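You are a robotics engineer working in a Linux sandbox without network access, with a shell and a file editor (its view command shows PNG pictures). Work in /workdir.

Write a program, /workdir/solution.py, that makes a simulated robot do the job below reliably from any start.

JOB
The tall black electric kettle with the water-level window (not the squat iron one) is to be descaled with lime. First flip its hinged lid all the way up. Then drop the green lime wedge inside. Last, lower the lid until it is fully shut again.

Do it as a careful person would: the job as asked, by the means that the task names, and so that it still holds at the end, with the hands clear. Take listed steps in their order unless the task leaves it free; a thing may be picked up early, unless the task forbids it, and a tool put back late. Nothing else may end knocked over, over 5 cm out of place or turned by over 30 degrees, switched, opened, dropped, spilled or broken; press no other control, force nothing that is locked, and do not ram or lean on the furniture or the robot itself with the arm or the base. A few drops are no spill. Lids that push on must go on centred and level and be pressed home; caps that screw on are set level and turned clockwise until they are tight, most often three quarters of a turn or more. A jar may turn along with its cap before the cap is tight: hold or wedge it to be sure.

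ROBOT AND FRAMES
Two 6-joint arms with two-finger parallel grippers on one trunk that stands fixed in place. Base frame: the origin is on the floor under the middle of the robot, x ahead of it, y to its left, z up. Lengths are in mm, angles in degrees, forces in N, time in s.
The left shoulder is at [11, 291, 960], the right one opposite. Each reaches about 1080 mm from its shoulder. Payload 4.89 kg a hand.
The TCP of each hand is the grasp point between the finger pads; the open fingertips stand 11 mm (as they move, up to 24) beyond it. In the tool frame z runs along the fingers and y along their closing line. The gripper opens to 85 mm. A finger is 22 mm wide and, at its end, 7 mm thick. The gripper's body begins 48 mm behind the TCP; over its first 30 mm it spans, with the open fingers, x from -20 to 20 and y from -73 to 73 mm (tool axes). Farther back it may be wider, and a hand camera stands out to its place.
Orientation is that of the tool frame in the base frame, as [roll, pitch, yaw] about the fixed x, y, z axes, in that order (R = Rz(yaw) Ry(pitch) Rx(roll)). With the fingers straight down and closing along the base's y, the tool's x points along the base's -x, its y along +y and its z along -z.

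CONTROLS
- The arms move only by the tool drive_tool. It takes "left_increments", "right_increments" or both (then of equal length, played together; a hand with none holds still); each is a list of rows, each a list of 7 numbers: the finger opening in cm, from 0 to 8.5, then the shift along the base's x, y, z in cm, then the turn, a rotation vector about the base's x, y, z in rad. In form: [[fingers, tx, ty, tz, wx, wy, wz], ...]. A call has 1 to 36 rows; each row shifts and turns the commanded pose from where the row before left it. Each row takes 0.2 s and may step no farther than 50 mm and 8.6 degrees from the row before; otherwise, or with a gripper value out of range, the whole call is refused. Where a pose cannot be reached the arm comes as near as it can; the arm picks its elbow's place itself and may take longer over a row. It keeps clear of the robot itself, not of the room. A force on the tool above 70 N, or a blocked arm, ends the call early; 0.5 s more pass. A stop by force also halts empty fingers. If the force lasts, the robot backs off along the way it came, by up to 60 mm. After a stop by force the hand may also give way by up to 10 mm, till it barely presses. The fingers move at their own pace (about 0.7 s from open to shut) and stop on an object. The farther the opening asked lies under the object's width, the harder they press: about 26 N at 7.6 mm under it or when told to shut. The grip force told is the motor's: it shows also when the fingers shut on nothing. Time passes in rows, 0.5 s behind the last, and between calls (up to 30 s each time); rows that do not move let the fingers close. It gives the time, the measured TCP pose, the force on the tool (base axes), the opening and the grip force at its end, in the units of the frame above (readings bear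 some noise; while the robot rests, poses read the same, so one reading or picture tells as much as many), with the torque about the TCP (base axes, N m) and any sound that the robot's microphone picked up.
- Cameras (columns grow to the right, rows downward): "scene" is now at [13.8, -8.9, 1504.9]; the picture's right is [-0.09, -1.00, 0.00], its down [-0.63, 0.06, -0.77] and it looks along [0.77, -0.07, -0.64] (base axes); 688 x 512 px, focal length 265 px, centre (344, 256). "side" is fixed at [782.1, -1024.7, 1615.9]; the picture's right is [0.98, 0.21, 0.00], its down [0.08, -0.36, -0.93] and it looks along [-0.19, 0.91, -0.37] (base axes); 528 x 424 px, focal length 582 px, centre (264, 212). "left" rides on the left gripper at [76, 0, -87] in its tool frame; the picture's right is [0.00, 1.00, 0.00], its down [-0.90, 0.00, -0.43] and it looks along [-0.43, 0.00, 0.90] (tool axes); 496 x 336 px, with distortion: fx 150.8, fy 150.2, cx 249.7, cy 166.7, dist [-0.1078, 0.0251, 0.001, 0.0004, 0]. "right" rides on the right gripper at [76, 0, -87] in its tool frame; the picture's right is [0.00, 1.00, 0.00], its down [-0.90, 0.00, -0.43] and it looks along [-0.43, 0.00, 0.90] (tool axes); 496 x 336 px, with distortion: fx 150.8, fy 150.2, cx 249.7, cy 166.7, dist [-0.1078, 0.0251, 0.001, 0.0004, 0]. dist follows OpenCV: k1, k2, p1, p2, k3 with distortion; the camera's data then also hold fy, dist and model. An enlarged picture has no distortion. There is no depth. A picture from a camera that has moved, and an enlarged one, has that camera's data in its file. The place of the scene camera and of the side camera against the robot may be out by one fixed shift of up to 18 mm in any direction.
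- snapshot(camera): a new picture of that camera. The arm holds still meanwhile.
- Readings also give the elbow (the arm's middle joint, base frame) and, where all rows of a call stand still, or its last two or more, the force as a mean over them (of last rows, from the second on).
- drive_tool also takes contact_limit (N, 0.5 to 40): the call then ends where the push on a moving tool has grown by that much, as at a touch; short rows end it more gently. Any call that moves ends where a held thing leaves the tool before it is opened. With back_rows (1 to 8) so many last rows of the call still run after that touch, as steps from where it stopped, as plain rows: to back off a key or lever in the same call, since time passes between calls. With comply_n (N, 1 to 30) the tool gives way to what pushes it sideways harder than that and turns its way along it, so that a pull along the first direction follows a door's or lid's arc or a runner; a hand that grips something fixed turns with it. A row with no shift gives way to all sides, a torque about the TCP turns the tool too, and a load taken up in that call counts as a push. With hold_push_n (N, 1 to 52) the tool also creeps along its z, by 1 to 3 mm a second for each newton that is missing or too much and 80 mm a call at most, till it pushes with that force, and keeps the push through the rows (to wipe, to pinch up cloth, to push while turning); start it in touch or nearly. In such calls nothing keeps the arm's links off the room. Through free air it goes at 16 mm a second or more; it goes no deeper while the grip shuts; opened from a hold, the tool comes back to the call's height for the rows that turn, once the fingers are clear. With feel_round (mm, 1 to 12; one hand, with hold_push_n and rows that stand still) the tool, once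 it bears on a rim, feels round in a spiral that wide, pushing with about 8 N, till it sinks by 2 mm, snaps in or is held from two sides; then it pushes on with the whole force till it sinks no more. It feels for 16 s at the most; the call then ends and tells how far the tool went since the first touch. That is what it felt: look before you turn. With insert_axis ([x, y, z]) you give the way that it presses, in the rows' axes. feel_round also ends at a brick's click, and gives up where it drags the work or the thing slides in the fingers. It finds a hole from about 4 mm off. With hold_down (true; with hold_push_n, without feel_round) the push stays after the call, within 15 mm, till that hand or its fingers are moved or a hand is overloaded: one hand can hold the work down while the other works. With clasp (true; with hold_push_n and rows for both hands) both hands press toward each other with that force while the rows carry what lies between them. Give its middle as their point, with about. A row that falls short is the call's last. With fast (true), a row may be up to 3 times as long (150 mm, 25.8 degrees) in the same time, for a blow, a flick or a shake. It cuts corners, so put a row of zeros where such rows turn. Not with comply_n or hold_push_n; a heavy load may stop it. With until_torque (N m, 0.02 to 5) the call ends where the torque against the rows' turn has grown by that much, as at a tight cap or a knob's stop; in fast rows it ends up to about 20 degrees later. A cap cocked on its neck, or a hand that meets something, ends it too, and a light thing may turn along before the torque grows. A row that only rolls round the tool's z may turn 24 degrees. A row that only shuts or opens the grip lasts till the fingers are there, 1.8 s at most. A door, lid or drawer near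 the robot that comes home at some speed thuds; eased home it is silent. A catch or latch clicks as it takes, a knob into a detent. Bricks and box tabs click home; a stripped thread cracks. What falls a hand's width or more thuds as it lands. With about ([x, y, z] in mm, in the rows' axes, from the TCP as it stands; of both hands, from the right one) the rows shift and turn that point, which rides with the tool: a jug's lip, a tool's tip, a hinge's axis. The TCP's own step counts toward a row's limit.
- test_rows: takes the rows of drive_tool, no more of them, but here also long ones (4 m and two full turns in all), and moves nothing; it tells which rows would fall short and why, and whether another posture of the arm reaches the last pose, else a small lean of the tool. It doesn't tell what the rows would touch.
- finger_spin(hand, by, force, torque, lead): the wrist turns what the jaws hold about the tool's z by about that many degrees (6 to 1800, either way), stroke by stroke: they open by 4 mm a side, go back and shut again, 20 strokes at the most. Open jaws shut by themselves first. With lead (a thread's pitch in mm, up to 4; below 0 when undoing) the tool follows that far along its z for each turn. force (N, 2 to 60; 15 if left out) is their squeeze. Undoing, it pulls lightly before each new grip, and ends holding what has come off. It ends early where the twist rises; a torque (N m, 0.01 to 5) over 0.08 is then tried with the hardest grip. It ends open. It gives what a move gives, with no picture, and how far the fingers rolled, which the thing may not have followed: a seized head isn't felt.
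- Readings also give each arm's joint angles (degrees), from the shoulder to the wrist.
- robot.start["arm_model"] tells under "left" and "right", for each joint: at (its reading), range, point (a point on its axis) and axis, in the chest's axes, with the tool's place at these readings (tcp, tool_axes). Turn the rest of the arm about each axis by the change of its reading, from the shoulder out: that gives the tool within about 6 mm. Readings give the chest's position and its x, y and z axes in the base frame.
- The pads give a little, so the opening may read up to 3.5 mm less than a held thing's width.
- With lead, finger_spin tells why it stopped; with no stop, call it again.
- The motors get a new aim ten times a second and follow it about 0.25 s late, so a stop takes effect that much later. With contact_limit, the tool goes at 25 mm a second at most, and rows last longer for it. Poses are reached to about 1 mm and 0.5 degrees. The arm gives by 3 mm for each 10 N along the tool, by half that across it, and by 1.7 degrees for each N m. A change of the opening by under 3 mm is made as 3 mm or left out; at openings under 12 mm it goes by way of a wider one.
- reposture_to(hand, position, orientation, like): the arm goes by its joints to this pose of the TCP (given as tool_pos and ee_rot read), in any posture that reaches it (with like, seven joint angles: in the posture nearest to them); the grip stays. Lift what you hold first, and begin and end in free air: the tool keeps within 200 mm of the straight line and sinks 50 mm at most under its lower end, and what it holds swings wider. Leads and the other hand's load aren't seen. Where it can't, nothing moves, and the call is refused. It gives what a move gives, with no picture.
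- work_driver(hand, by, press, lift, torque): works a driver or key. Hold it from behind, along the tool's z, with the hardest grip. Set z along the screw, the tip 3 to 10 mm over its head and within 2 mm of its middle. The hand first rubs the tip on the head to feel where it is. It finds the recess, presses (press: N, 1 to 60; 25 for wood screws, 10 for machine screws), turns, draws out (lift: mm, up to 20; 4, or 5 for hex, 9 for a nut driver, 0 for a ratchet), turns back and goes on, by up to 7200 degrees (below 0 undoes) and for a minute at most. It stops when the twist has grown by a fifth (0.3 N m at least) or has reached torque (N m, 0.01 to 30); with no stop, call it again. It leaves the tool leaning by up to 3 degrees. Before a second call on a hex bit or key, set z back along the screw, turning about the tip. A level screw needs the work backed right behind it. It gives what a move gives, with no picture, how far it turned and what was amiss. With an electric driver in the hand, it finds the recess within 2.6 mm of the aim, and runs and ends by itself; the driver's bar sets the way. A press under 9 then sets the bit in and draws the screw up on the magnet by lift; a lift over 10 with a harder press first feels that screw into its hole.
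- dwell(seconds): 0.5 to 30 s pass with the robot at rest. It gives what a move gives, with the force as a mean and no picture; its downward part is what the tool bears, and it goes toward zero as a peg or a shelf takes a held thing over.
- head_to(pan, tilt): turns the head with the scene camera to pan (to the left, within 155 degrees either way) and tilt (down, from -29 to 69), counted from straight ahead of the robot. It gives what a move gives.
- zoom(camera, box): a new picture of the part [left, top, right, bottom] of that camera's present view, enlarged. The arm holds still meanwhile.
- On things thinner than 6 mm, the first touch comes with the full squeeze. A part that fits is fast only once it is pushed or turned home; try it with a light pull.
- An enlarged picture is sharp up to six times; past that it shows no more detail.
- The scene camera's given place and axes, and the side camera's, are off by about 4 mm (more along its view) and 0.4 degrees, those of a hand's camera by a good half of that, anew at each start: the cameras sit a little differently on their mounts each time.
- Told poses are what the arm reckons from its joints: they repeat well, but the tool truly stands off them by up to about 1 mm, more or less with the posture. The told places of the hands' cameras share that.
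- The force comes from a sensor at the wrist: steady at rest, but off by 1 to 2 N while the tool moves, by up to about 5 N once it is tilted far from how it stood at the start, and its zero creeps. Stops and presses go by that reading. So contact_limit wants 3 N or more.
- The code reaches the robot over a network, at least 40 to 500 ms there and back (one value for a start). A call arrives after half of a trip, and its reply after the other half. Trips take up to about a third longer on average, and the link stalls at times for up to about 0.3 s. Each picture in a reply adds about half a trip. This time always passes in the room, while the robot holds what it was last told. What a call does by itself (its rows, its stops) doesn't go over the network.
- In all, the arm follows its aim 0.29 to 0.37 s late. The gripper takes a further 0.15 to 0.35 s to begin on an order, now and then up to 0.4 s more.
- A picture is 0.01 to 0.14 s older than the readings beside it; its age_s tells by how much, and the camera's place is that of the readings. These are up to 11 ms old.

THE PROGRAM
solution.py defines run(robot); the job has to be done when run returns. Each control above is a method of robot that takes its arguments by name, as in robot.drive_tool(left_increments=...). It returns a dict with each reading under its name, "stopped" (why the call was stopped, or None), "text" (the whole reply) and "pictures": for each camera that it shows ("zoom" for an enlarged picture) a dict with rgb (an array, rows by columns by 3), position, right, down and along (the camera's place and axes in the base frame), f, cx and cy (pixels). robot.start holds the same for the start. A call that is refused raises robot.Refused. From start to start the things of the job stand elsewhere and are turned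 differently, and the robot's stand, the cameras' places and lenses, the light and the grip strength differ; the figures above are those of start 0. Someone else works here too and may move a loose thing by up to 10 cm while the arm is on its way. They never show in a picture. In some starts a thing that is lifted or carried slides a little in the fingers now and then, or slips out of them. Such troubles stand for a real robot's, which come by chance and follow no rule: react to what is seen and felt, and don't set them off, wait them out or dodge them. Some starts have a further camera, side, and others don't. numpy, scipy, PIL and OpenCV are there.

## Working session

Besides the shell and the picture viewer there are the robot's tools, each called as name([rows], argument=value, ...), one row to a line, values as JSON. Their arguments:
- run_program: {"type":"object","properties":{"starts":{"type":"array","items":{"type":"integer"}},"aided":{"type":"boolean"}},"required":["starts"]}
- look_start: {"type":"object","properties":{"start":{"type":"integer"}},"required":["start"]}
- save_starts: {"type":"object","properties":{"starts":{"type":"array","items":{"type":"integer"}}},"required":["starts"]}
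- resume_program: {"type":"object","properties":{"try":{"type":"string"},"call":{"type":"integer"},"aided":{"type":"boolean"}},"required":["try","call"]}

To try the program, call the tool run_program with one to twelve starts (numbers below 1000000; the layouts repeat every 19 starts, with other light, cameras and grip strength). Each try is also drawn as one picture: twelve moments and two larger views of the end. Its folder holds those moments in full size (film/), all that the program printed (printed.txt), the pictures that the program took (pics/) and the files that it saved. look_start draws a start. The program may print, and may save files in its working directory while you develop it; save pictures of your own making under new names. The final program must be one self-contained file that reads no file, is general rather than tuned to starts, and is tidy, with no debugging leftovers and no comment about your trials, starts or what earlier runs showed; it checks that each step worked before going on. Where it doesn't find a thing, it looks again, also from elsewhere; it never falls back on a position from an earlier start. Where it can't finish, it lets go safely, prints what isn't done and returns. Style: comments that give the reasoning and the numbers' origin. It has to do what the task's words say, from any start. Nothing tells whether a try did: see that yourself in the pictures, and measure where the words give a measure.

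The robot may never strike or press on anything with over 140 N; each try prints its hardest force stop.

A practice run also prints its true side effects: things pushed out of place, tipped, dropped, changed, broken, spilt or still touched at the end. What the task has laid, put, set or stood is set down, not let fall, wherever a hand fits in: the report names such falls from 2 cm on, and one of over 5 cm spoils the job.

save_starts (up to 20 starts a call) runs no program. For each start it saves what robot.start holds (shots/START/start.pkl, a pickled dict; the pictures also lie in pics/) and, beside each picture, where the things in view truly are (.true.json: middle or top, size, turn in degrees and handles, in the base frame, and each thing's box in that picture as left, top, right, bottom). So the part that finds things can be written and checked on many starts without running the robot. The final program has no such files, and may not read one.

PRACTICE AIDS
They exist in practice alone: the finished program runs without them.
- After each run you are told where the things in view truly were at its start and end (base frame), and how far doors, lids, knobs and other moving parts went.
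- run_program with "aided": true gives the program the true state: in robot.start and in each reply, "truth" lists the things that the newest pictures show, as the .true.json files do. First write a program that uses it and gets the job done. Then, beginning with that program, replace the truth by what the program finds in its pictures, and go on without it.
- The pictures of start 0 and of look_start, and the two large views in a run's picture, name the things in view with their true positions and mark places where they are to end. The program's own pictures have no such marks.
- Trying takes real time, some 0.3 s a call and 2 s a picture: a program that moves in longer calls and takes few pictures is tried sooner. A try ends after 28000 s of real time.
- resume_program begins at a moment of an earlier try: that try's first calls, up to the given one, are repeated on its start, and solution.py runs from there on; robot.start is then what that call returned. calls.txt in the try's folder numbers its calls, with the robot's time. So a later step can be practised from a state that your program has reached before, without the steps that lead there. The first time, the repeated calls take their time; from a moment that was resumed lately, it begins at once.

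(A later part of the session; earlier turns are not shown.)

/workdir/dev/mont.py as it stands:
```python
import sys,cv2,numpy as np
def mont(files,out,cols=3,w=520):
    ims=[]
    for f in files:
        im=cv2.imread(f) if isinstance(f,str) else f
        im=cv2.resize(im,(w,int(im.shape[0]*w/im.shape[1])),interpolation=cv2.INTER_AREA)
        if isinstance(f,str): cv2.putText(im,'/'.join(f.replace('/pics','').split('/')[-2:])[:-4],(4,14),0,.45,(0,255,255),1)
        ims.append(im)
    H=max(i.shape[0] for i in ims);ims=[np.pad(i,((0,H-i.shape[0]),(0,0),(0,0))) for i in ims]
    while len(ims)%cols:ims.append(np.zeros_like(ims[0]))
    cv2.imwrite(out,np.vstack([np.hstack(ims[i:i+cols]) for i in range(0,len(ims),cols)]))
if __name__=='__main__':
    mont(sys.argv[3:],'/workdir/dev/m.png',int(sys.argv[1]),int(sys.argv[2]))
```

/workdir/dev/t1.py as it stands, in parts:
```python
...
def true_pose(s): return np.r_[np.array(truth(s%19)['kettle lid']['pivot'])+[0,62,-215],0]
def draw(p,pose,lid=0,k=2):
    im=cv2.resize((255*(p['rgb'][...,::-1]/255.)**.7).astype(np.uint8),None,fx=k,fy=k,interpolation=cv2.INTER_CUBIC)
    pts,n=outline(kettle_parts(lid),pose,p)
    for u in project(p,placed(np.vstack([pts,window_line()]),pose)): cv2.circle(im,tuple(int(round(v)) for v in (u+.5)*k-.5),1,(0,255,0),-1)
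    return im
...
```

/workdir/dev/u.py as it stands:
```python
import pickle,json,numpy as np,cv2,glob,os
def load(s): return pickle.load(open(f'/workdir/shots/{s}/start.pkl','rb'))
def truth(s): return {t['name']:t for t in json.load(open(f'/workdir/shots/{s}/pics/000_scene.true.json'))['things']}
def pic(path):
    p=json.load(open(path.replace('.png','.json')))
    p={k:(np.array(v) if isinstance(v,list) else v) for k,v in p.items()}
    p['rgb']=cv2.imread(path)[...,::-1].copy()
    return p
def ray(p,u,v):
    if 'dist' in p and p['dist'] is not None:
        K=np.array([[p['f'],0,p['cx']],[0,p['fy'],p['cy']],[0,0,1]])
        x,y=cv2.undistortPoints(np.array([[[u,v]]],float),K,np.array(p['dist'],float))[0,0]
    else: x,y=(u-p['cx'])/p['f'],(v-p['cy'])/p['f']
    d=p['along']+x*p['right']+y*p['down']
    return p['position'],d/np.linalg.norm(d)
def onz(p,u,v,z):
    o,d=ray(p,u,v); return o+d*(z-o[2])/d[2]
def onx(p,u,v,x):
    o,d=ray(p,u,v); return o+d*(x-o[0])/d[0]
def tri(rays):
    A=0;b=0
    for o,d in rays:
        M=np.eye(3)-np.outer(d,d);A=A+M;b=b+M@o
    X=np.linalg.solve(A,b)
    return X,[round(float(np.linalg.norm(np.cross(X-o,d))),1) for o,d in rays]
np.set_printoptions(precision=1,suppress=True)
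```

```bash
cd /workdir; cut -c1-175 runs/011_start0/log.txt | sed 's/array//g; s/np.float64//g' | awk '/> search_wedge/{c++} c>=1' | head -90
```

```text
> search_wedge 
> park 
    64.5 l 13 [ 349.7  399.6 1219.4] lag [-0.3 -0.4 -0.6] F [ 1.  -0.8  0.6] Fl 0.6 gap 84.7  [] 82.0 [772.0, -14.0, 1029.0] 0
    68.7 r 17 [ 350.2 -398.9 1219.7] lag [ 0.2  1.1 -0.3] F [0.4 0.1 0.4] Fl 0.2 gap 85.1  [] 82.0 [772.0, -14.0, 1029.0] 0
  ~ find_wedge Wedge(pose=([514.6,  27.8, 913. ,  45.8]), on_skin=False, misfit=(3.193784802608065))
  ~ find_wedge Wedge(pose=([512.3,  25.3, 913. ,  51. ]), on_skin=False, misfit=(0.6866711549399495))
> pick_wedge 
  = wedge_grip (([485.3,  21.8, 934.3]), [-0.0, -0.0, -1.0])
    76.5 l 26 [ 485.1   20.9 1004.1] lag [-0.2 -0.9 -0.2] F [0.8 0.3 0.9] Fl 0.9 gap 45.9  [] 82.0 [772.0, -14.0, 1029.0] 0
  ~ find_wedge Wedge(pose=([488.6,  22.5, 913. ,  53. ]), on_skin=False, misfit=(3.862082745782439))
  = wedge_grip (([488.6,  22.5, 934.3]), [-0.0, -0.0, -1.0])
    77.8 l 1 [ 488.8   23.  1004.3] lag [0.2 0.5 0. ] F [0.5 0.3 0.8] Fl 0.8 gap 45.9  [] 82.0 [772.0, -14.0, 1029.0] 0
  ~ find_wedge Wedge(pose=([488.7,  22.3, 913. ,  54.2]), on_skin=False, misfit=(3.8439799469297253))
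    82.8 l 21 [488.8  22.3 936.6] lag [0. 0. 0.] F [0.7 0.4 2.3] Fl 2.3 gap 45.9 stopped in row 21 (left hand): the force on the tool changed [] 82.0 [772.0, -14.0, 1029.0] 0
  = approach -2.3031736262705635
    83.7 l 1 [488.8  22.2 939.8] lag [ 0.  -0.1 -0.2] F [ 0.7 -0.9  0.6] Fl 0.6 gap 45.9  [] 82.0 [772.0, -14.0, 1029.0] 0
    85.7 l 1 [488.8  22.2 939.8] lag [ 0.  -0.1 -0.2] F [ 0.1 -0.6  0.6] Fl 0.6 gap 20.4  [] 82.0 [772.0, -14.0, 1029.0] 0
    87.8 l 7 [ 488.    22.5 1009.7] lag [-0.7 -0.  -0.3] F [ 0.4  0.8 -0.3] Fl -0.3 gap 19.6  [] 82.0 [772.0, -14.0, 1029.0] 0
  = sees_wedge_in_hand True
> carry_wedge 
    91.2 l 12 [625.3 134.1 988.5] lag [ 0.5 -0.3  0.5] F [-0.5  0.   0.2] Fl 0.2 gap 19.6  [] 82.0 [772.0, -14.0, 1029.0] 0
> survey 
    93.9 l 9 [ 644.9  179.  1213.4] lag [-0.4  0.7  0.4] F [-3.8 -0.2 -1.9] Fl -1.9 gap 19.6  [] 82.0 [772.0, -14.0, 1029.0] 0
  ~ fit_kettle (([770.8,  18.8, 913. ,   2.4]), np.float32(0.43802238))
  = sees_wedge_in_hand True
    96.7 l 7 [ 763.8   26.  1175.5] lag [ 0.6 -0.5 -0.6] F [-2.5 -0.2 -1.2] Fl -1.2 gap 16.3  [] 82.0 [772.0, -14.0, 1029.0] 0
    100.2 l 14 [ 762.9   26.7 1127.1] lag [-0.3  0.2  1. ] F [-2.9 -0.1 -0.2] Fl -0.2 gap 16.3  [] 82.0 [772.0, -14.0, 1029.0] 0
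  = approach -1.0469396832975235
    101.6 l 1 [ 762.9   26.7 1127. ] lag [-0.3  0.2  0.9] F [-2.8 -0.1 -0.5] Fl -0.5 gap 44.4  ['heard: thud'] 82.0 [772.0, -14.0, 1029.0] 0
    103.5 l 6 [ 763.    26.6 1177. ] lag [ 0.  -0.1  0.9] F [-2.8 -0.7 -1.2] Fl -1.2 gap 44.4  [] 82.0 [772.0, -14.0, 1029.0] 0
> search_wedge 
> park 
    109.5 l 26 [ 350.1  399.5 1219.5] lag [ 0.1 -0.5 -0.5] F [ 0.6 -0.1  0.7] Fl 0.7 gap 44.4  [] 82.0 [772.0, -14.0, 1029.0] 0
    110.5 r 1 [ 350.2 -400.2 1219.7] lag [ 0.2 -0.2 -0.3] F [-0.4  0.   0.2] Fl 0.8 gap 85.1  [] 82.0 [772.0, -14.0, 1029.0] 0
  ~ find_wedge None
  ~ find_wedge None
  ~ find_wedge None
    119.2 l 14 [ 645.3  178.4 1212.8] lag [-0.   0.1 -0.2] F [-4.2  0.8 -0.7] Fl -0.7 gap 85.1  [] 82.0 [772.0, -14.0, 1029.0] 0
  ~ find_wedge None
> park 
    123.0 l 14 [ 350.2  400.3 1220.4] lag [0.2 0.3 0.4] F [ 0.8 -0.1  0.6] Fl 0.6 gap 85.1  [] 82.0 [772.0, -14.0, 1029.0] 0
    127.1 r 17 [ 569.3  -28.4 1213.2] lag [-0.5  0.3  0.2] F [-2.5 -3.6  2.9] Fl 0.6 gap 85.1  [] 82.0 [772.0, -14.0, 1029.0] 0
  ~ find_wedge None
> park 
    131.5 r 17 [ 349.6 -399.8 1220.3] lag [-0.4  0.2  0.3] F [0.2 0.7 0.5] Fl 0.9 gap 85.1  [] 82.0 [772.0, -14.0, 1029.0] 0
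> shut_lid 
> survey 
    135.7 r 17 [ 569.7  -29.  1212.8] lag [-0.1 -0.3 -0.2] F [-2.7 -3.1  3.2] Fl 0.0 gap 85.1  [] 82.0 [772.0, -14.0, 1029.0] 0
    139.2 l 14 [ 644.7  177.8 1213.7] lag [-0.6 -0.5  0.7] F [-3.2  0.7 -2. ] Fl -2.0 gap 85.1  [] 82.0 [772.0, -14.0, 1029.0] 0
  ~ fit_kettle (([771.1,  16.1, 913. ,   2.4]), np.float32(0.3439185))
  = look_at_lid 77.89999999999999
> take_knob 
    143.5 r 12 [ 709.6  -90.9 1201.4] lag [ 0.3 -0.4 -0.4] F [-4.8 -3.5  4.9] Fl -1.8 gap 46.2  [] 82.0 [772.0, -14.0, 1029.0] 0
    147.8 r 18 [ 765.9  -59.8 1205.4] lag [-0.1 -0.8 -0.7] F [-5.1 -4.4  4.4] Fl -1.5 gap 46.2  [] 82.0 [772.0, -14.0, 1029.0] 0
  = approach -0.5096392476531215
    150.0 r 1 [ 765.1  -60.1 1207. ] lag [-0.9 -1.1  0.9] F [-5.9 -5.8  7.9] Fl -1.4 gap 23.3  [] 80.5 [772.0, -14.0, 1029.0] 0
    155.9 r 26 [ 761.3   24.4 1165.9] lag [-1.2  0.8  1.9] F [-0.8  0.9  8.4] Fl -1.4 gap 23.7  [] 6.0 [771.0, -14.0, 1029.0] 0
  = swing 6.940994980322028
    157.4 r 3 [ 761.1   27.1 1160.3] lag [-1.2  0.2  3.9] F [-2.1 -2.3 13.6] Fl -1.4 gap 23.7  [] 2.1 [771.0, -14.0, 1029.0] 0
  = swing 2.5242393408024384
    158.7 r 3 [ 761.    27.2 1160.1] lag [-1.3  0.3  5.7] F [-1.  -1.9 16.9] Fl -1.4 gap 23.3  [] 2.0 [771.0, -14.0, 1029.0] 0
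    160.1 r 3 [ 761.    27.2 1159.8] lag [-1.3  0.3  7.4] F [ 0.1 -1.2 21. ] Fl -1.2 gap 23.3  [] 1.8 [771.0, -14.0, 1029.0] 0
    161.4 r 3 [ 761.1   27.6 1158.9] lag [-1.2  0.7  8.5] F [ 1.7  1.9 21.9] Fl -1.1 gap 23.3  [] 1.0 [771.0, -14.0, 1029.0] 0
    162.8 r 3 [ 760.8   27.7 1157.9] lag [-1.5  0.8  9.5] F [ 1.7  1.9 23.6] Fl -1.2 gap 23.3  ['heard: click'] 0.3 [771.0, -15.0, 1029.0] 0
    164.1 r 3 [ 760.7   27.8 1157.4] lag [-1.6  0.9 11. ] F [ 0.1  2.5 25.6] Fl -1.7 gap 23.3  [] -0.0 [771.0, -15.0, 1029.0] 0
> let_go 
    165.7 r 4 [ 760.4   27.8 1157.4] lag [-0.3  0.   0. ] F [ 0.2 -1.2  7.8] Fl -1.4 gap 23.3  [] -0.0 [771.0, -15.0, 1029.0] 0
    167.4 r 1 [ 760.3   28.  1157.2] lag [-0.4  0.2 -0.2] F [-2.7 -2.8  3.4] Fl -1.4 gap 46.2  [] -0.0 [771.0, -15.0, 1029.0] 0
    169.6 r 7 [ 701.2   14.9 1181.1] lag [-0.9 -0.4 -1.4] F [-2.4 -3.3  2.7] Fl -1.6 gap 46.2  [] -0.0 [771.0, -15.0, 1029.0] 0
> survey 
    171.1 r 4 [ 569.6  -29.3 1212.6] lag [-0.2 -0.6 -0.4] F [-2.5 -2.6  2.8] Fl -0.9 gap 85.1  [] -0.0 [771.0, -15.0, 1029.0] 0
    172.1 l 1 [ 646.2  178.6 1213.3] lag [0.9 0.3 0.3] F [-3.6 -0.2 -1.9] Fl -1.9 gap 85.1  [] -0.0 [771.0, -15.0, 1029.0] 0
  ~ fit_kettle (([772. ,  14.3, 913. ,   2.4]), np.float32(0.3502139))
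  ~ fit_kettle (([737.2, -36.3, 913. ,   2.4]), np.float32(0.04770644))
  ~ fit_kettle (([772. ,  14.3, 913. ,   2.4]), np.float32(0.3498453))
  ~ fit_kettle (([772. ,  14.3, 913. ,   2.4]), np.float32(0.34976345))
  ~ fit_kettle (([772. ,  14.3, 913. ,   2.4]), np.float32(0.3501472))
  ~ fit_kettle (([714.8, -42.2, 913. ,   2.4]), np.float32(0.04388247))
  ~ fit_kettle (([772. ,  14.3, 913. ,   2.4]), np.float32(0.34992975))
  ~ fit_kettle (([828.6, -44.5, 913. ,   2.4]), np.float32(0.071753584))
  ~ fit_kettle (([846.6,  86.4, 913. ,   2.4]), np.float32(0.07387738))
> let_go 
> shut_lid 
> survey 
    174.7 r 1 [ 569.8  -29.  1213.7] lag [ 0.  -0.3  0.7] F [-2.9 -2.4  3.2] Fl -1.6 gap 85.1  [] -0.0 [771.0, -15.0, 1029.0] 0
    175.7 l 1 [ 644.8  178.2 1212.5] lag [-0.5 -0.1 -0.5] F [-3.4  1.1 -1.8] Fl -1.8 gap 85.1  [] -0.0 [771.0, -15.0, 1029.0] 0
  ~ fit_kettle (([770.4,  14.5, 913. ,   2.4]), np.float32(0.34546405))
  ~ fit_kettle (([735.8, -35.9, 913. ,   2.4]), np.float32(0.05151745))
  ~ fit_kettle (([770.7,  14.5, 913. ,   2.4]), np.float32(0.3474339))
  ~ fit_kettle (([770.4,  14.5, 913. ,   2.4]), np.float32(0.345425))
```

View /workdir/runs/011_start0/film.png

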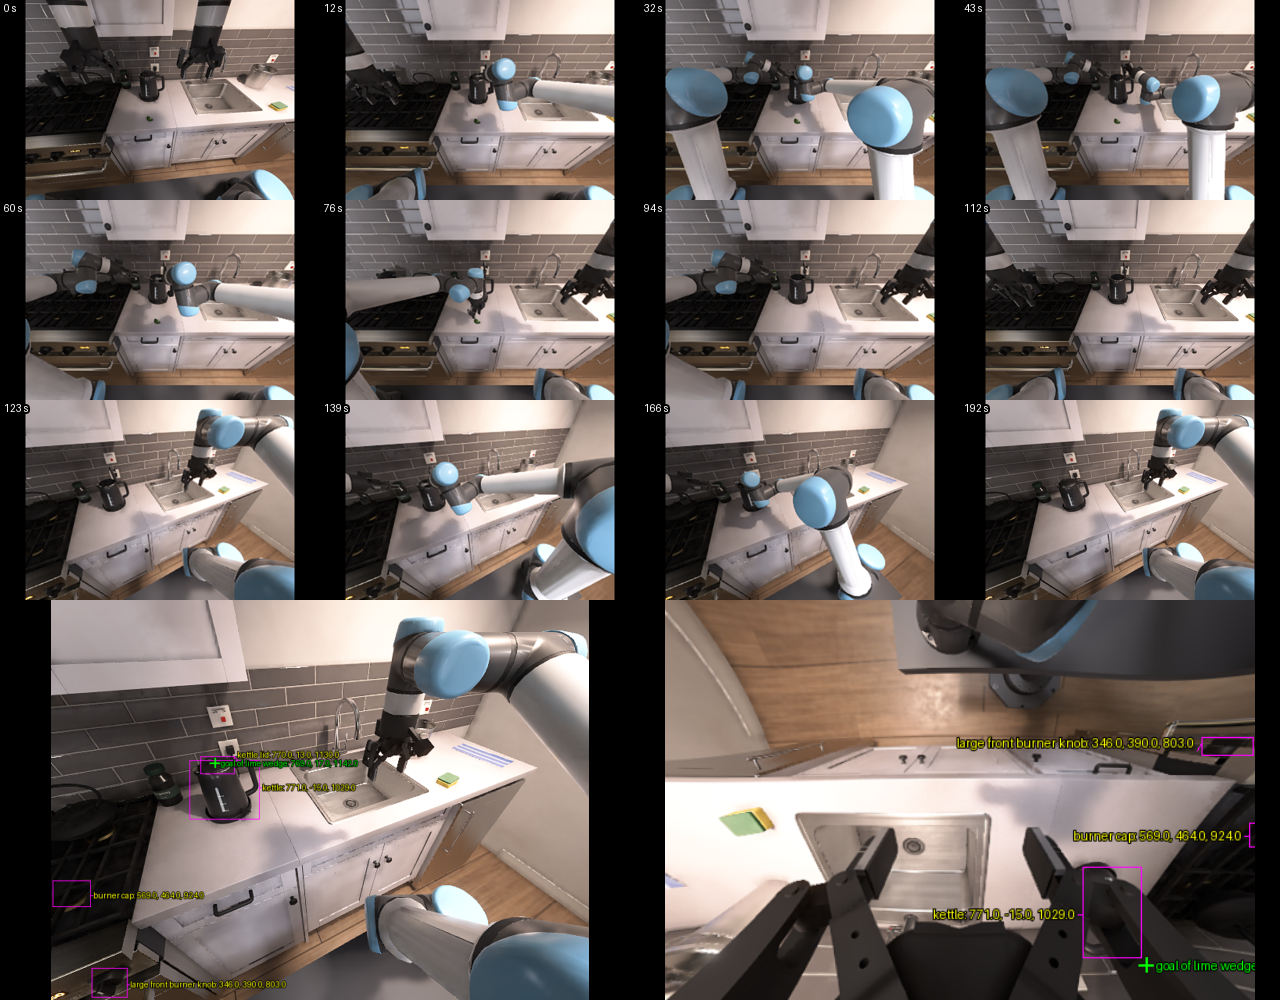

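```bash
cd /workdir; ls runs/011_start0 runs/008_start0; ls runs/011_start0/pics | grep png | tr '\n' ' '; grep -E "^(over|near|touch|grip|lift|pre|above|in|drop) " runs/008_start0/printed.txt | cut -c1-170; cut -c1-175 runs/011_start0/log.txt | sed 's/array//g; s/np.float64//g' | awk '/> search_wedge/{exit} 1' | grep -v "= swing"
```

```text
runs/008_start0:
calls.txt
film
film.png
pics
printed.txt
solution.py

runs/011_start0:
calls.txt
film
film.png
log.txt
pics
printed.txt
solution.py
000_left.png 000_right.png 000_scene.png 000_side.png 005_scene.png 006_zoom.png 007_zoom.png 011_right.png 012_zoom.png 013_left.png 014_zoom.png 018_right.png 019_zoom.png 020_left.png 021_zoom.png 053_right.png 054_zoom.png 055_left.png 056_zoom.png 061_scene.png 062_zoom.png 065_left.png 067_left.png 074_left.png 078_left.png 079_zoom.png 080_left.png 090_scene.png 092_scene.png 094_scene.png 096_left.png 100_right.png 106_right.png 107_zoom.png 108_left.png 109_zoom.png 128_right.png 129_zoom.png 130_left.png 131_zoom.png 135_right.png 136_zoom.png 137_left.png 138_zoom.png 141_right.png 142_zoom.png 143_left.png 144_zoom.png 147_right.png 148_zoom.png 149_left.png 150_zoom.png over 75.2 [ 491.1   23.2 1038.3] [179.9, -0.1, -126.2] F [0.9, 1.0, 0.8] [-0.14, 0.13, 0.01] gap 50.0 0.0 q6 83.1 None lid 81.9 [771.0, -14.0, 1029.0] 0 []
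near 76.9 [490.8  24.7 946.9] [179.9, 0.5, -125.7] F [0.4, 0.6, 1.1] [-0.07, 0.06, 0.02] gap 50.0 0.1 q6 83.8 None lid 81.9 [771.0, -14.0, 1029.0] 0 []
touch 79.3 [491.2  24.2 935.9] [-179.9, 0.0, -126.2] F [0.9, 0.3, 1.5] [-0.03, 0.12, 0.02] gap 50.0 0.1 q6 83.1 stopped in row 9 (left hand): the force on the tool change
grip 82.3 [491.   23.9 941.4] [-179.9, 0.0, -126.2] F [0.6, 0.2, 0.2] [-0.04, 0.09, 0.0] gap 19.6 25.9 q6 83.1 None lid 81.9 [771.0, -14.0, 1029.0] 0 []
lift 84.3 [490.9  24.  981. ] [-179.9, 0.0, -126.2] F [0.9, -0.1, 0.2] [0.03, 0.14, -0.02] gap 19.6 25.8 q6 83.1 None lid 81.9 [771.0, -14.0, 1029.0] 0 []
pre 89.8 [ 640.2  127.4 1190.7] [179.6, -35.0, -39.9] F [-1.7, -0.5, -0.9] [-0.02, -0.26, 0.11] gap 19.2 25.6 q6 153.0 None lid 81.9 [771.0, -14.0, 1029.0] 0 []
above 92.5 [ 765.8   26.  1186.8] [-179.9, -35.1, -39.7] F [-1.8, 0.3, -0.5] [-0.08, -0.24, 0.07] gap 19.2 25.6 q6 159.8 None lid 81.9 [771.0, -14.0, 1029.0] 0 []
in 96.1 [ 765.6   27.7 1123.5] [-179.9, -35.1, -40.2] F [-1.5, -0.2, -1.0] [-0.05, -0.24, 0.11] gap 19.2 25.9 q6 159.2 None lid 81.9 [771.0, -14.0, 1029.0] 0 []
drop 98.0 [ 765.6   27.8 1123.5] [-179.9, -35.1, -40.2] F [-1.9, -0.1, -0.5] [-0.04, -0.26, 0.12] gap 45.1 0.1 q6 159.2 None lid 81.9 [771.0, -14.0, 1029.0] 0 ['heard: th
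> park 
    2.3 l 8 [ 349.2  399.6 1219.9] lag [-0.8 -0.4 -0.1] F [ 0.8 -0.7  0.7] Fl 0.7 gap 85.1  [] -0.0 [770.0, -14.0, 1029.0] 0
    4.7 r 8 [ 349.3 -399.7 1220.3] lag [-0.7  0.3  0.3] F [0.2 0.2 0. ] Fl 0.8 gap 85.1  [] -0.0 [770.0, -14.0, 1029.0] 0
  ~ fit_kettle (([428.8, 407.5, 915. ,   0. ]), np.float32(0.22636102))
  ~ fit_kettle (([434.3, 408. , 915. ,  -7.8]), np.float32(0.15306044))
  ~ fit_kettle (([800.6,  19.5, 915. ,   0. ]), np.float32(0.61005974))
  ~ fit_kettle (([797. ,  19. , 915. ,   3.7]), np.float32(0.4431291))
> survey 
    11.5 r 17 [ 598.1  -29.4 1215. ] lag [0.3 0.1 0. ] F [-3.2 -2.7  2.8] Fl 0.2 gap 85.1  [] -0.0 [770.0, -14.0, 1029.0] 0
    15.1 l 14 [ 667.5  178.4 1214.9] lag [-1.3 -0.6 -0.1] F [-3.5  0.6 -1.6] Fl -1.6 gap 85.1  [] -0.0 [770.0, -14.0, 1029.0] 0
  ~ fit_kettle (([769.7,  15.9, 913.1,   3.4]), np.float32(0.3809398))
    16.9 r 1 [ 570.4  -32.1 1212.6] lag [ 0.1 -0.5 -0.5] F [-2.6 -2.7  2.9] Fl -1.4 gap 85.1  [] -0.0 [770.0, -14.0, 1029.0] 0
    17.9 l 1 [ 643.1  177.  1213. ] lag [ 0.7  0.4 -0.1] F [-2.8  0.2 -2. ] Fl -2.0 gap 85.1  [] -0.0 [770.0, -14.0, 1029.0] 0
  ~ fit_kettle (([770. ,  15.5, 914.3,   2.4]), np.float32(0.39696133))
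> hold_kettle 
    20.5 l 5 [ 762.1   97.6 1168.6] lag [-0.2 -0.3  0.5] F [-3.2  0.7 -1.5] Fl -1.5 gap 0.0  [] -0.0 [770.0, -14.0, 1029.0] 0
    23.0 l 10 [ 762.3   97.8 1146.8] lag [0. 0. 0.] F [-3.7 -0.4 -1.3] Fl -1.3 gap 0.0 stopped in row 9 (left hand): the force on the tool changed  [] -0.0 [770.0, -14.0, 1029
  = approach 1.2520660358395617
    24.8 l 5 [ 762.3   97.4 1145.7] lag [ 0.  -0.4  6.9] F [ 0.6 -3.1 12.4] Fl 12.4 gap 0.0  [] -0.0 [770.0, -13.0, 1029.0] 0
    25.9 l 2 [ 762.2   97.5 1145.7] lag [-0.1 -0.3 10.1] F [ 1.6 -3.5 19.1] Fl 19.1 gap 0.0  [] -0.0 [770.0, -13.0, 1029.0] 0
> take_knob 
    27.5 r 4 [ 704.5   14.  1183.9] lag [-0.3 -0.2  0. ] F [-3.1 -2.9  3.3] Fl 19.2 gap 46.2  [] -0.0 [770.0, -13.0, 1029.0] 0
    31.8 r 18 [ 762.9   26.5 1156.7] lag [ 0.6 -0.4  0.3] F [-3.7 -3.5  4.1] Fl 19.1 gap 46.2  [] -0.0 [770.0, -13.0, 1029.0] 0
  = approach 0.2855876416571177
    33.4 r 1 [ 762.1   29.5 1158.5] lag [-0.2  2.6  2.1] F [-3.9  4.   7.2] Fl 18.8 gap 23.7  [] -0.0 [770.0, -13.0, 1029.0] 0
> pull_catch 
    34.3 r 1 [ 762.1   29.3 1158.5] lag [-0.3  3.4 -0.5] F [-4.9  6.2  3.3] Fl 18.8 gap 23.7  [] 0.1 [770.0, -13.0, 1029.0] 0
    35.2 r 1 [ 762.2   29.1 1158.8] lag [-0.2  4.3 -2.7] F [-5.8  8.4 -1.6] Fl 19.0 gap 23.7  [] 0.1 [770.0, -13.0, 1029.0] 0
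    36.3 r 1 [ 761.9   28.2 1159.1] lag [-0.6  4.6 -4.9] F [-6.2  9.1 -5.3] Fl 18.4 gap 23.7  [] 0.2 [770.0, -14.0, 1029.0] 0
    37.2 r 1 [ 762.3   24.8 1166.7] lag [-0.2  2.5  0.3] F [-6.4  4.2  4.4] Fl 19.2 gap 23.7  [] 5.8 [771.0, -14.0, 1029.0] 0
> push_to_stop 
    42.6 r 23 [ 763.9  -53.3 1208.1] lag [-1.9  0.4  1.4] F [-9.5 -2.9  6.6] Fl 18.7 gap 23.7  [] 74.6 [771.0, -14.0, 1029.0] 0
    43.6 r 1 [ 764.7  -56.  1207.8] lag [-1.2  0.4  1.4] F [-8.9 -1.1  5.1] Fl 18.6 gap 23.7  [] 76.6 [772.0, -14.0, 1029.0] 0
    44.5 r 1 [ 765.2  -58.9 1207.3] lag [-0.8  0.3  1.2] F [-7.4 -1.6  6.8] Fl 18.7 gap 23.7  [] 78.7 [772.0, -14.0, 1029.0] 0
    45.5 r 1 [ 765.4  -61.7 1206.9] lag [-0.7  0.2  1.3] F [-8.1 -2.1  5.8] Fl 19.2 gap 23.7  [] 80.9 [772.0, -14.0, 1029.0] 0
    46.4 r 1 [ 765.5  -63.3 1206.3] lag [-0.7  1.3  1.3] F [-6.6  1.2  6. ] Fl 18.3 gap 23.7  [] 82.0 [772.0, -14.0, 1029.0] 0
    47.5 r 1 [ 765.5  -63.7 1206.1] lag [-0.9  3.5  1.8] F [-6.6  6.4  5.7] Fl 18.9 gap 23.7  [] 82.0 [772.0, -14.0, 1029.0] 0
> let_go 
    48.6 r 2 [ 765.6  -63.7 1206.1] lag [0.1 0.  0. ] F [-7.2 -2.6  2.4] Fl 19.0 gap 23.7  [] 82.0 [772.0, -14.0, 1029.0] 0
    50.0 r 1 [ 766.1  -64.  1206.8] lag [ 0.6 -0.3  0.7] F [-4.7 -3.9  4.4] Fl 19.1 gap 46.2  [] 82.0 [772.0, -14.0, 1029.0] 0
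    52.1 r 7 [ 709.6  -95.6 1197.9] lag [ 0.6 -0.6 -0.6] F [-4.6 -3.9  4.7] Fl 19.0 gap 46.2  [] 82.0 [772.0, -14.0, 1029.0] 0
    53.6 l 4 [ 761.9   96.6 1145.8] lag [0. 0. 0.] F [-2.8  0.3 -0.9] Fl -0.9 gap 0.0  [] 82.0 [772.0, -14.0, 1029.0] 0
    55.0 l 3 [ 761.7   97.7 1165.8] lag [0.1 0.8 0. ] F [-3.1  0.9 -2.7] Fl -2.7 gap 0.0  [] 82.0 [772.0, -14.0, 1029.0] 0
> survey 
    58.3 r 13 [ 569.5  -29.1 1213.1] lag [-0.3 -0.4  0.1] F [-2.5 -3.   2.8] Fl -2.2 gap 85.1  [] 82.0 [772.0, -14.0, 1029.0] 0
    60.1 l 5 [ 645.6  178.3 1213.6] lag [0.3 0.  0.6] F [-2.5 -0.4 -1.3] Fl -1.3 gap 84.7  [] 82.0 [772.0, -14.0, 1029.0] 0
  ~ fit_kettle (([771. ,  16.3, 913. ,   2.4]), np.float32(0.352093))
  = look_at_lid 77.89999999999999
```

```bash
cd /workdir/dev; python3 - <<'E'
from t1 import *
P=lambda n:pic(f'../runs/011_start0/pics/{n}.png')
def crop(n,b=(170,130,330,290)):
    return cv2.resize(P(n)['rgb'][b[1]:b[3],b[0]:b[2],::-1],(380,380),interpolation=cv2.INTER_CUBIC)
tp=true_pose(0)
ims=[crop('067_left'),crop('074_left'),crop('078_left'),crop('080_left'),draw(P('019_zoom'),tp),draw(P('021_zoom'),tp),draw(P('054_zoom'),tp,82),draw(P('056_zoom'),tp,82)]
mont(ims,'m.png',4,380)
E
sed -n 74,86p ../runs/011_start0/calls.txt | cut -c1-200
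```

```text
74 113.2 s head_to
75 113.4 s snapshot
76 115.2 s head_to
77 115.3 s snapshot
78 119.2 s drive_tool
79 119.3 s snapshot
80 123.0 s drive_tool
81 127.1 s drive_tool
82 127.2 s snapshot
83 131.5 s drive_tool
84 135.7 s drive_tool
85 139.2 s drive_tool
86 139.3 s snapshot
```

View /workdir/dev/m.png

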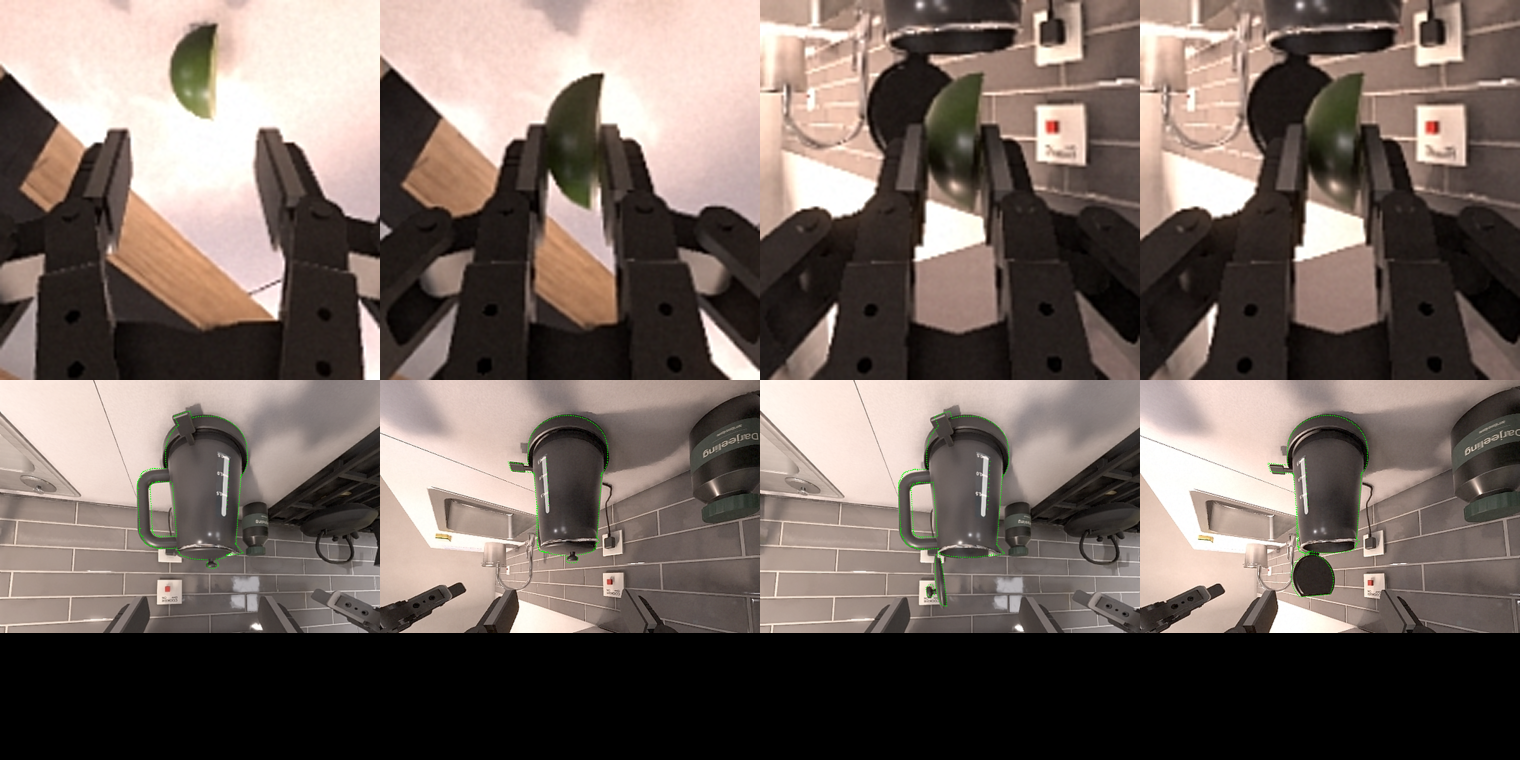

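```bash
cd /workdir; sed -n 53,70p runs/011_start0/calls.txt | cut -c1-100 | tr '\n' ';'; cat > solution.py <<'E'
def run(robot):
    r=robot.start
    print(r['t'],r.get('left_finger_gap'),r.get('left_finger_force'),[t for t in r.get('truth',[]) if 'lime' in t['name']])
    robot.zoom(camera='left',box=[190,150,310,270])
E
```

```text
53 76.6 s snapshot;54 77.8 s drive_tool;55 77.9 s snapshot;56 82.8 s drive_tool;57 83.7 s drive_tool;58 85.7 s drive_tool;59 87.8 s drive_tool;60 88.0 s snapshot;61 91.2 s drive_tool;62 93.9 s drive_tool;63 94.0 s snapshot;64 94.2 s zoom;65 94.5 s snapshot;66 96.7 s drive_tool;67 100.2 s drive_tool;68 101.6 s drive_tool;69 103.5 s drive_tool;70 109.5 s drive_tool;
```

resume_program(try="011_start0", call=67, aided=true)

```text
start 0: the program ran to its end; ended at 100 s after 1 calls; force stops 0; side effects: lime wedge broken; lime wedge is still touched; picture: runs/012_start0/film.png
truly, at the start (base frame, mm): kettle lid middle [771.0, 14.0, 1130.0], turned to -0.0 degrees (shut 0.0, open 82.0); lime wedge middle [491.0, 24.0, 928.0], turned -126.0 degrees; kettle middle [770.0, -14.0, 1029.0], turned -90.0 degrees
truly, at the end (base frame, mm): kettle lid middle [773.0, -36.0, 1187.0], turned to 82.0 degrees (shut 0.0, open 82.0); lime wedge middle [771.0, 17.0, 1113.0], turned -45.0 degrees; kettle middle [772.0, -14.0, 1029.0], turned -88.0 degrees; kettle base middle [770.0, 18.0, 926.0], turned -90.0 degrees; kettle switch middle [676.0, -41.0, 953.0], turned to 0.0 degrees (shut 0.0, open 14.0); kettle base plug middle [1023.0, -50.0, 1070.0], turned -90.0 degrees; kettle base cord middle [969.0, -25.0, 945.0]; cooker wall switch middle [1018.0, -58.0, 1210.0], slid to 16.0 (shut 0.0, open 16.0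); green jar lid middle [940.0, 245.0, 1078.0], turned -104.0 degrees; darjeeling tea jar middle [940.0, 245.0, 996.0], turned -104.0 degrees; pan drawer middle [626.0, 75.0, 764.0], slid to 0.0 (shut 0.0, open 400.0)
truly, parts that move: kettle lid turns from 0 (shut) to 82 (open) degrees: -0 at the start, -0 to 82 on the way, 82 at the end; large front burner knob turns from 0 (shut) to 170 (open) degrees: 0 at the start, 0 to 0 on the way, 0 at the end; kettle switch turns from 0 (shut) to 14 (open) degrees: 0 at the start, 0 to 0 on the way, 0 at the end; cooker wall switch slides from 0 (shut) to 16 (open) mm: 16 at the start, 16 to 16 on the way, 16 at the end; iron kettle handle turns from -105 (shut) to 105 (open) degrees: -0 at the start, -0 to -0 on the way, -0 at the end; pan drawer slides from 0 (shut) to 400 (open) mm: 0 at the start, 0 to 0 on the way, 0 at the end
100.2 16.3 25.9 [{'name': 'lime wedge', 'centre': [771.0, 17.0, 1113.0], 'size': [54.0, 26.0, 25.0], 'yaw': -45.0, 'tilt': 53, 'foot_top_z': [1083.0, 1143.0]}]
```

resume_program(try="011_start0", call=65, aided=true)

```text
start 0: the program ran to its end; ended at 95 s after 1 calls; force stops 0; side effects: lime wedge broken; lime wedge is still touched; picture: runs/013_start0/film.png
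truly, at the start (base frame, mm): kettle lid middle [771.0, 14.0, 1130.0], turned to -0.0 degrees (shut 0.0, open 82.0); lime wedge middle [491.0, 24.0, 928.0], turned -126.0 degrees; kettle middle [770.0, -14.0, 1029.0], turned -90.0 degrees
truly, at the end (base frame, mm): kettle lid middle [773.0, -36.0, 1187.0], turned to 82.0 degrees (shut 0.0, open 82.0); lime wedge middle [650.0, 170.0, 1205.0], turned -54.0 degrees; kettle middle [772.0, -14.0, 1029.0], turned -88.0 degrees; green jar lid middle [940.0, 245.0, 1078.0], turned -104.0 degrees; kettle switch middle [676.0, -41.0, 953.0], turned to 0.0 degrees (shut 0.0, open 14.0); kettle base middle [770.0, 18.0, 926.0], turned -90.0 degrees; darjeeling tea jar middle [940.0, 245.0, 996.0], turned -104.0 degrees; iron kettle handle middle [850.0, 494.0, 1089.0], turned to -0.0 degrees (shut -105.0, open 105.0); right pan grate middle [703.0, 460.0, 928.0], turned -90.0 degrees; burner cap middle [569.0, 464.0, 924.0], turned -90.0 degrees; iron kettle lid middle [850.0, 494.0, 1031.0], turned -90.0 degrees; cooker wall switch middle [1018.0, -58.0, 1210.0], slid to 16.0 (shut 0.0, open 16.0)
truly, parts that move: kettle lid turns from 0 (shut) to 82 (open) degrees: -0 at the start, -0 to 82 on the way, 82 at the end; large front burner knob turns from 0 (shut) to 170 (open) degrees: 0 at the start, 0 to 0 on the way, 0 at the end; kettle switch turns from 0 (shut) to 14 (open) degrees: 0 at the start, 0 to 0 on the way, 0 at the end; cooker wall switch slides from 0 (shut) to 16 (open) mm: 16 at the start, 16 to 16 on the way, 16 at the end; iron kettle handle turns from -105 (shut) to 105 (open) degrees: -0 at the start, -0 to -0 on the way, -0 at the end; pan drawer slides from 0 (shut) to 400 (open) mm: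 0 at the start, 0 to 0 on the way, 0 at the end
94.5 19.6 25.9 [{'name': 'lime wedge', 'centre': [650.0, 170.0, 1205.0], 'size': [54.0, 26.0, 25.0], 'yaw': -54.0, 'tilt': 60, 'foot_top_z': [1175.0, 1235.0]}]
```

resume_program(try="011_start0", call=58)

```text
start 0: the program ran to its end; ended at 86 s after 1 calls; force stops 0; side effects: lime wedge is still touched; picture: runs/014_start0/film.png
truly, at the start (base frame, mm): kettle lid middle [771.0, 14.0, 1130.0], turned to -0.0 degrees (shut 0.0, open 82.0); lime wedge middle [491.0, 24.0, 928.0], turned -126.0 degrees; kettle middle [770.0, -14.0, 1029.0], turned -90.0 degrees
truly, at the end (base frame, mm): kettle lid middle [773.0, -36.0, 1187.0], turned to 82.0 degrees (shut 0.0, open 82.0); lime wedge middle [490.0, 24.0, 928.0], turned -127.0 degrees; kettle middle [772.0, -14.0, 1029.0], turned -88.0 degrees; kettle switch middle [676.0, -41.0, 953.0], turned to 0.0 degrees (shut 0.0, open 14.0); pan drawer middle [626.0, 75.0, 764.0], slid to 0.0 (shut 0.0, open 400.0); kettle base middle [770.0, 18.0, 926.0], turned -90.0 degrees; large front burner knob middle [346.0, 390.0, 803.0], turned to 0.0 degrees (shut 0.0, open 170.0); burner cap middle [569.0, 464.0, 924.0], turned -90.0 degrees
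truly, parts that move: kettle lid turns from 0 (shut) to 82 (open) degrees: -0 at the start, -0 to 82 on the way, 82 at the end; large front burner knob turns from 0 (shut) to 170 (open) degrees: 0 at the start, 0 to 0 on the way, 0 at the end; kettle switch turns from 0 (shut) to 14 (open) degrees: 0 at the start, 0 to 0 on the way, 0 at the end; cooker wall switch slides from 0 (shut) to 16 (open) mm: 16 at the start, 16 to 16 on the way, 16 at the end; iron kettle handle turns from -105 (shut) to 105 (open) degrees: -0 at the start, -0 to -0 on the way, -0 at the end; pan drawer slides from 0 (shut) to 400 (open) mm: 0 at the start, 0 to 0 on the way, 0 at the end
85.7 20.4 26.3 []
```

resume_program(try="011_start0", call=60)

```text
start 0: the program ran to its end; ended at 88 s after 1 calls; force stops 0; side effects: lime wedge is still touched; picture: runs/015_start0/film.png
truly, at the start (base frame, mm): kettle lid middle [771.0, 14.0, 1130.0], turned to -0.0 degrees (shut 0.0, open 82.0); lime wedge middle [491.0, 24.0, 928.0], turned -126.0 degrees; kettle middle [770.0, -14.0, 1029.0], turned -90.0 degrees
truly, at the end (base frame, mm): kettle lid middle [773.0, -36.0, 1187.0], turned to 82.0 degrees (shut 0.0, open 82.0); lime wedge middle [489.0, 24.0, 998.0], turned -127.0 degrees; kettle middle [772.0, -14.0, 1029.0], turned -88.0 degrees; kettle switch middle [676.0, -41.0, 953.0], turned to 0.0 degrees (shut 0.0, open 14.0); pan drawer middle [626.0, 75.0, 764.0], slid to 0.0 (shut 0.0, open 400.0); kettle base middle [770.0, 18.0, 926.0], turned -90.0 degrees; large front burner knob middle [346.0, 390.0, 803.0], turned to 0.0 degrees (shut 0.0, open 170.0)
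truly, parts that move: kettle lid turns from 0 (shut) to 82 (open) degrees: -0 at the start, -0 to 82 on the way, 82 at the end; kettle switch turns from 0 (shut) to 14 (open) degrees: 0 at the start, 0 to 0 on the way, 0 at the end; pan drawer slides from 0 (shut) to 400 (open) mm: 0 at the start, 0 to 0 on the way, 0 at the end; large front burner knob turns from 0 (shut) to 170 (open) degrees: 0 at the start, 0 to 0 on the way, 0 at the end
88.0 20.4 25.9 []
```

resume_program(try="011_start0", call=61)

```text
start 0: the program ran to its end; ended at 91 s after 1 calls; force stops 0; side effects: lime wedge is still touched; picture: runs/016_start0/film.png
truly, at the start (base frame, mm): kettle lid middle [771.0, 14.0, 1130.0], turned to -0.0 degrees (shut 0.0, open 82.0); lime wedge middle [491.0, 24.0, 928.0], turned -126.0 degrees; kettle middle [770.0, -14.0, 1029.0], turned -90.0 degrees
truly, at the end (base frame, mm): kettle lid middle [773.0, -36.0, 1187.0], turned to 82.0 degrees (shut 0.0, open 82.0); lime wedge middle [624.0, 136.0, 976.0], turned -44.0 degrees; kettle middle [772.0, -14.0, 1029.0], turned -88.0 degrees; kettle switch middle [676.0, -41.0, 953.0], turned to 0.0 degrees (shut 0.0, open 14.0); kettle base middle [770.0, 18.0, 926.0], turned -90.0 degrees; pan drawer middle [626.0, 75.0, 764.0], slid to 0.0 (shut 0.0, open 400.0); darjeeling tea jar middle [940.0, 245.0, 996.0], turned -104.0 degrees; right pan grate middle [703.0, 460.0, 928.0], turned -90.0 degrees; burner cap middle [569.0, 464.0, 924.0], turned -90.0 degrees; green jar lid middle [940.0, 245.0, 1078.0], turned -104.0 degrees; kettle base cord middle [969.0, -25.0, 945.0]; burner cap middle [839.0, 474.0, 924.0], turned -90.0 degrees; large front burner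 knob middle [346.0, 390.0, 803.0], turned to 0.0 degrees (shut 0.0, open 170.0); iron kettle lid middle [850.0, 494.0, 1031.0], turned -90.0 degrees; cast iron kettle middle [853.0, 515.0, 989.0], turned 82.0 degrees; iron kettle handle middle [850.0, 494.0, 1089.0], turned to -0.0 degrees (shut -105.0, open 105.0)
truly, parts that move: kettle lid turns from 0 (shut) to 82 (open) degrees: -0 at the start, -0 to 82 on the way, 82 at the end; kettle switch turns from 0 (shut) to 14 (open) degrees: 0 at the start, 0 to 0 on the way, 0 at the end; pan drawer slides from 0 (shut) to 400 (open) mm: 0 at the start, 0 to 0 on the way, 0 at the end; large front burner knob turns from 0 (shut) to 170 (open) degrees: 0 at the start, 0 to 0 on the way, 0 at the end; iron kettle handle turns from -105 (shut) to 105 (open) degrees: -0 at the start, -0 to -0 on the way, -0 at the end
91.2 20.4 25.9 []
```

```bash
cd /workdir; cat > solution.py <<'E'
def run(robot):
    for k in range(5):
        r=robot.dwell(seconds=6)
        print(r['t'],r.get('left_finger_gap'),r.get('left_finger_force'),[l for l in r['text'].splitlines() if 'heard' in l])
    robot.zoom(camera='left',box=[190,150,310,270])
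E
```

```text
(no output)
```

resume_program(try="011_start0", call=60)

```text
start 0: the program ran to its end; ended at 121 s after 6 calls; force stops 0; side effects: lime wedge is still touched; picture: runs/017_start0/film.png
truly, at the start (base frame, mm): kettle lid middle [771.0, 14.0, 1130.0], turned to -0.0 degrees (shut 0.0, open 82.0); lime wedge middle [491.0, 24.0, 928.0], turned -126.0 degrees; kettle middle [770.0, -14.0, 1029.0], turned -90.0 degrees
truly, at the end (base frame, mm): kettle lid middle [773.0, -36.0, 1187.0], turned to 82.0 degrees (shut 0.0, open 82.0); lime wedge middle [489.0, 24.0, 998.0], turned -127.0 degrees; kettle middle [772.0, -14.0, 1029.0], turned -88.0 degrees; kettle switch middle [676.0, -41.0, 953.0], turned to 0.0 degrees (shut 0.0, open 14.0); pan drawer middle [626.0, 75.0, 764.0], slid to 0.0 (shut 0.0, open 400.0); kettle base middle [770.0, 18.0, 926.0], turned -90.0 degrees; large front burner knob middle [346.0, 390.0, 803.0], turned to 0.0 degrees (shut 0.0, open 170.0)
truly, parts that move: kettle lid turns from 0 (shut) to 82 (open) degrees: -0 at the start, -0 to 82 on the way, 82 at the end; kettle switch turns from 0 (shut) to 14 (open) degrees: 0 at the start, 0 to 0 on the way, 0 at the end; pan drawer slides from 0 (shut) to 400 (open) mm: 0 at the start, 0 to 0 on the way, 0 at the end; large front burner knob turns from 0 (shut) to 170 (open) degrees: 0 at the start, 0 to 0 on the way, 0 at the end
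94.7 20.4 25.8 []
101.3 20.4 25.9 []
107.9 20.4 25.8 []
114.5 20.4 25.4 []
121.2 20.4 25.4 []
```

```bash
cd /workdir; cat > solution.py <<'E'
def run(robot):
    for g in (27,26,25,24.5,24,23.5,23,22.5,22,21.5,21,20,19,18):
        robot.drive_tool(left_increments=[[3.2,0,0,0,0,0,0]])
        r=robot.drive_tool(left_increments=[[g/10,0,0,0,0,0,0]])
        a=r['left_finger_gap'],r['left_finger_force']
        r=robot.dwell(seconds=1)
        print(g,a,r['left_finger_gap'],r['left_finger_force'],r['left_wrist_force'])
E
```

```text
(no output)
```

resume_program(try="011_start0", call=57)

```text
start 0: the program ran to its end; ended at 147 s after 42 calls; force stops 0; side effects: lime wedge is still touched; picture: runs/018_start0/film.png
truly, at the start (base frame, mm): kettle lid middle [771.0, 14.0, 1130.0], turned to -0.0 degrees (shut 0.0, open 82.0); lime wedge middle [491.0, 24.0, 928.0], turned -126.0 degrees; kettle middle [770.0, -14.0, 1029.0], turned -90.0 degrees
truly, at the end (base frame, mm): kettle lid middle [773.0, -36.0, 1187.0], turned to 82.0 degrees (shut 0.0, open 82.0); lime wedge middle [490.0, 25.0, 928.0], turned -127.0 degrees; kettle middle [772.0, -14.0, 1029.0], turned -88.0 degrees; kettle switch middle [676.0, -41.0, 953.0], turned to 0.0 degrees (shut 0.0, open 14.0); pan drawer middle [626.0, 75.0, 764.0], slid to 0.0 (shut 0.0, open 400.0); kettle base middle [770.0, 18.0, 926.0], turned -90.0 degrees; large front burner knob middle [346.0, 390.0, 803.0], turned to 0.0 degrees (shut 0.0, open 170.0); burner cap middle [569.0, 464.0, 924.0], turned -90.0 degrees
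truly, parts that move: kettle lid turns from 0 (shut) to 82 (open) degrees: -0 at the start, -0 to 82 on the way, 82 at the end; large front burner knob turns from 0 (shut) to 170 (open) degrees: 0 at the start, 0 to 0 on the way, 0 at the end; kettle switch turns from 0 (shut) to 14 (open) degrees: 0 at the start, 0 to 0 on the way, 0 at the end; cooker wall switch slides from 0 (shut) to 16 (open) mm: 16 at the start, 16 to 16 on the way, 16 at the end; iron kettle handle turns from -105 (shut) to 105 (open) degrees: -0 at the start, -0 to -0 on the way, -0 at the end; pan drawer slides from 0 (shut) to 400 (open) mm: 0 at the start, 0 to 0 on the way, 0 at the end
27 (26.6, 0.1) 26.6 0.0 [0.6, -0.7, 0.7]
26 (25.9, 0.1) 25.9 0.1 [0.6, -1.1, 0.6]
25 (24.8, 0.0) 24.8 0.0 [0.7, -0.8, 0.9]
24.5 (24.8, 0.1) 24.8 0.1 [0.8, -0.7, 0.9]
24 (24.1, 0.3) 24.1 0.1 [0.6, -1.0, 0.7]
23.5 (23.7, 1.7) 23.7 1.4 [0.5, -0.8, 0.4]
23 (23.7, 2.0) 23.7 2.3 [0.9, -1.0, 0.4]
22.5 (23.7, 2.8) 23.7 2.0 [0.9, -0.9, 0.5]
22 (22.6, 24.7) 22.6 6.3 [1.0, -0.6, 0.4]
21.5 (22.6, 2.7) 22.9 2.4 [0.8, -0.7, 0.3]
21 (21.8, 1.3) 22.6 3.1 [0.7, -0.2, 0.7]
20 (22.6, 4.6) 22.6 4.5 [0.6, 0.2, 0.6]
19 (21.8, 7.0) 21.8 6.9 [0.7, -0.2, 0.0]
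18 (21.8, 9.0) 21.8 9.2 [1.1, 0.0, 0.6]
```

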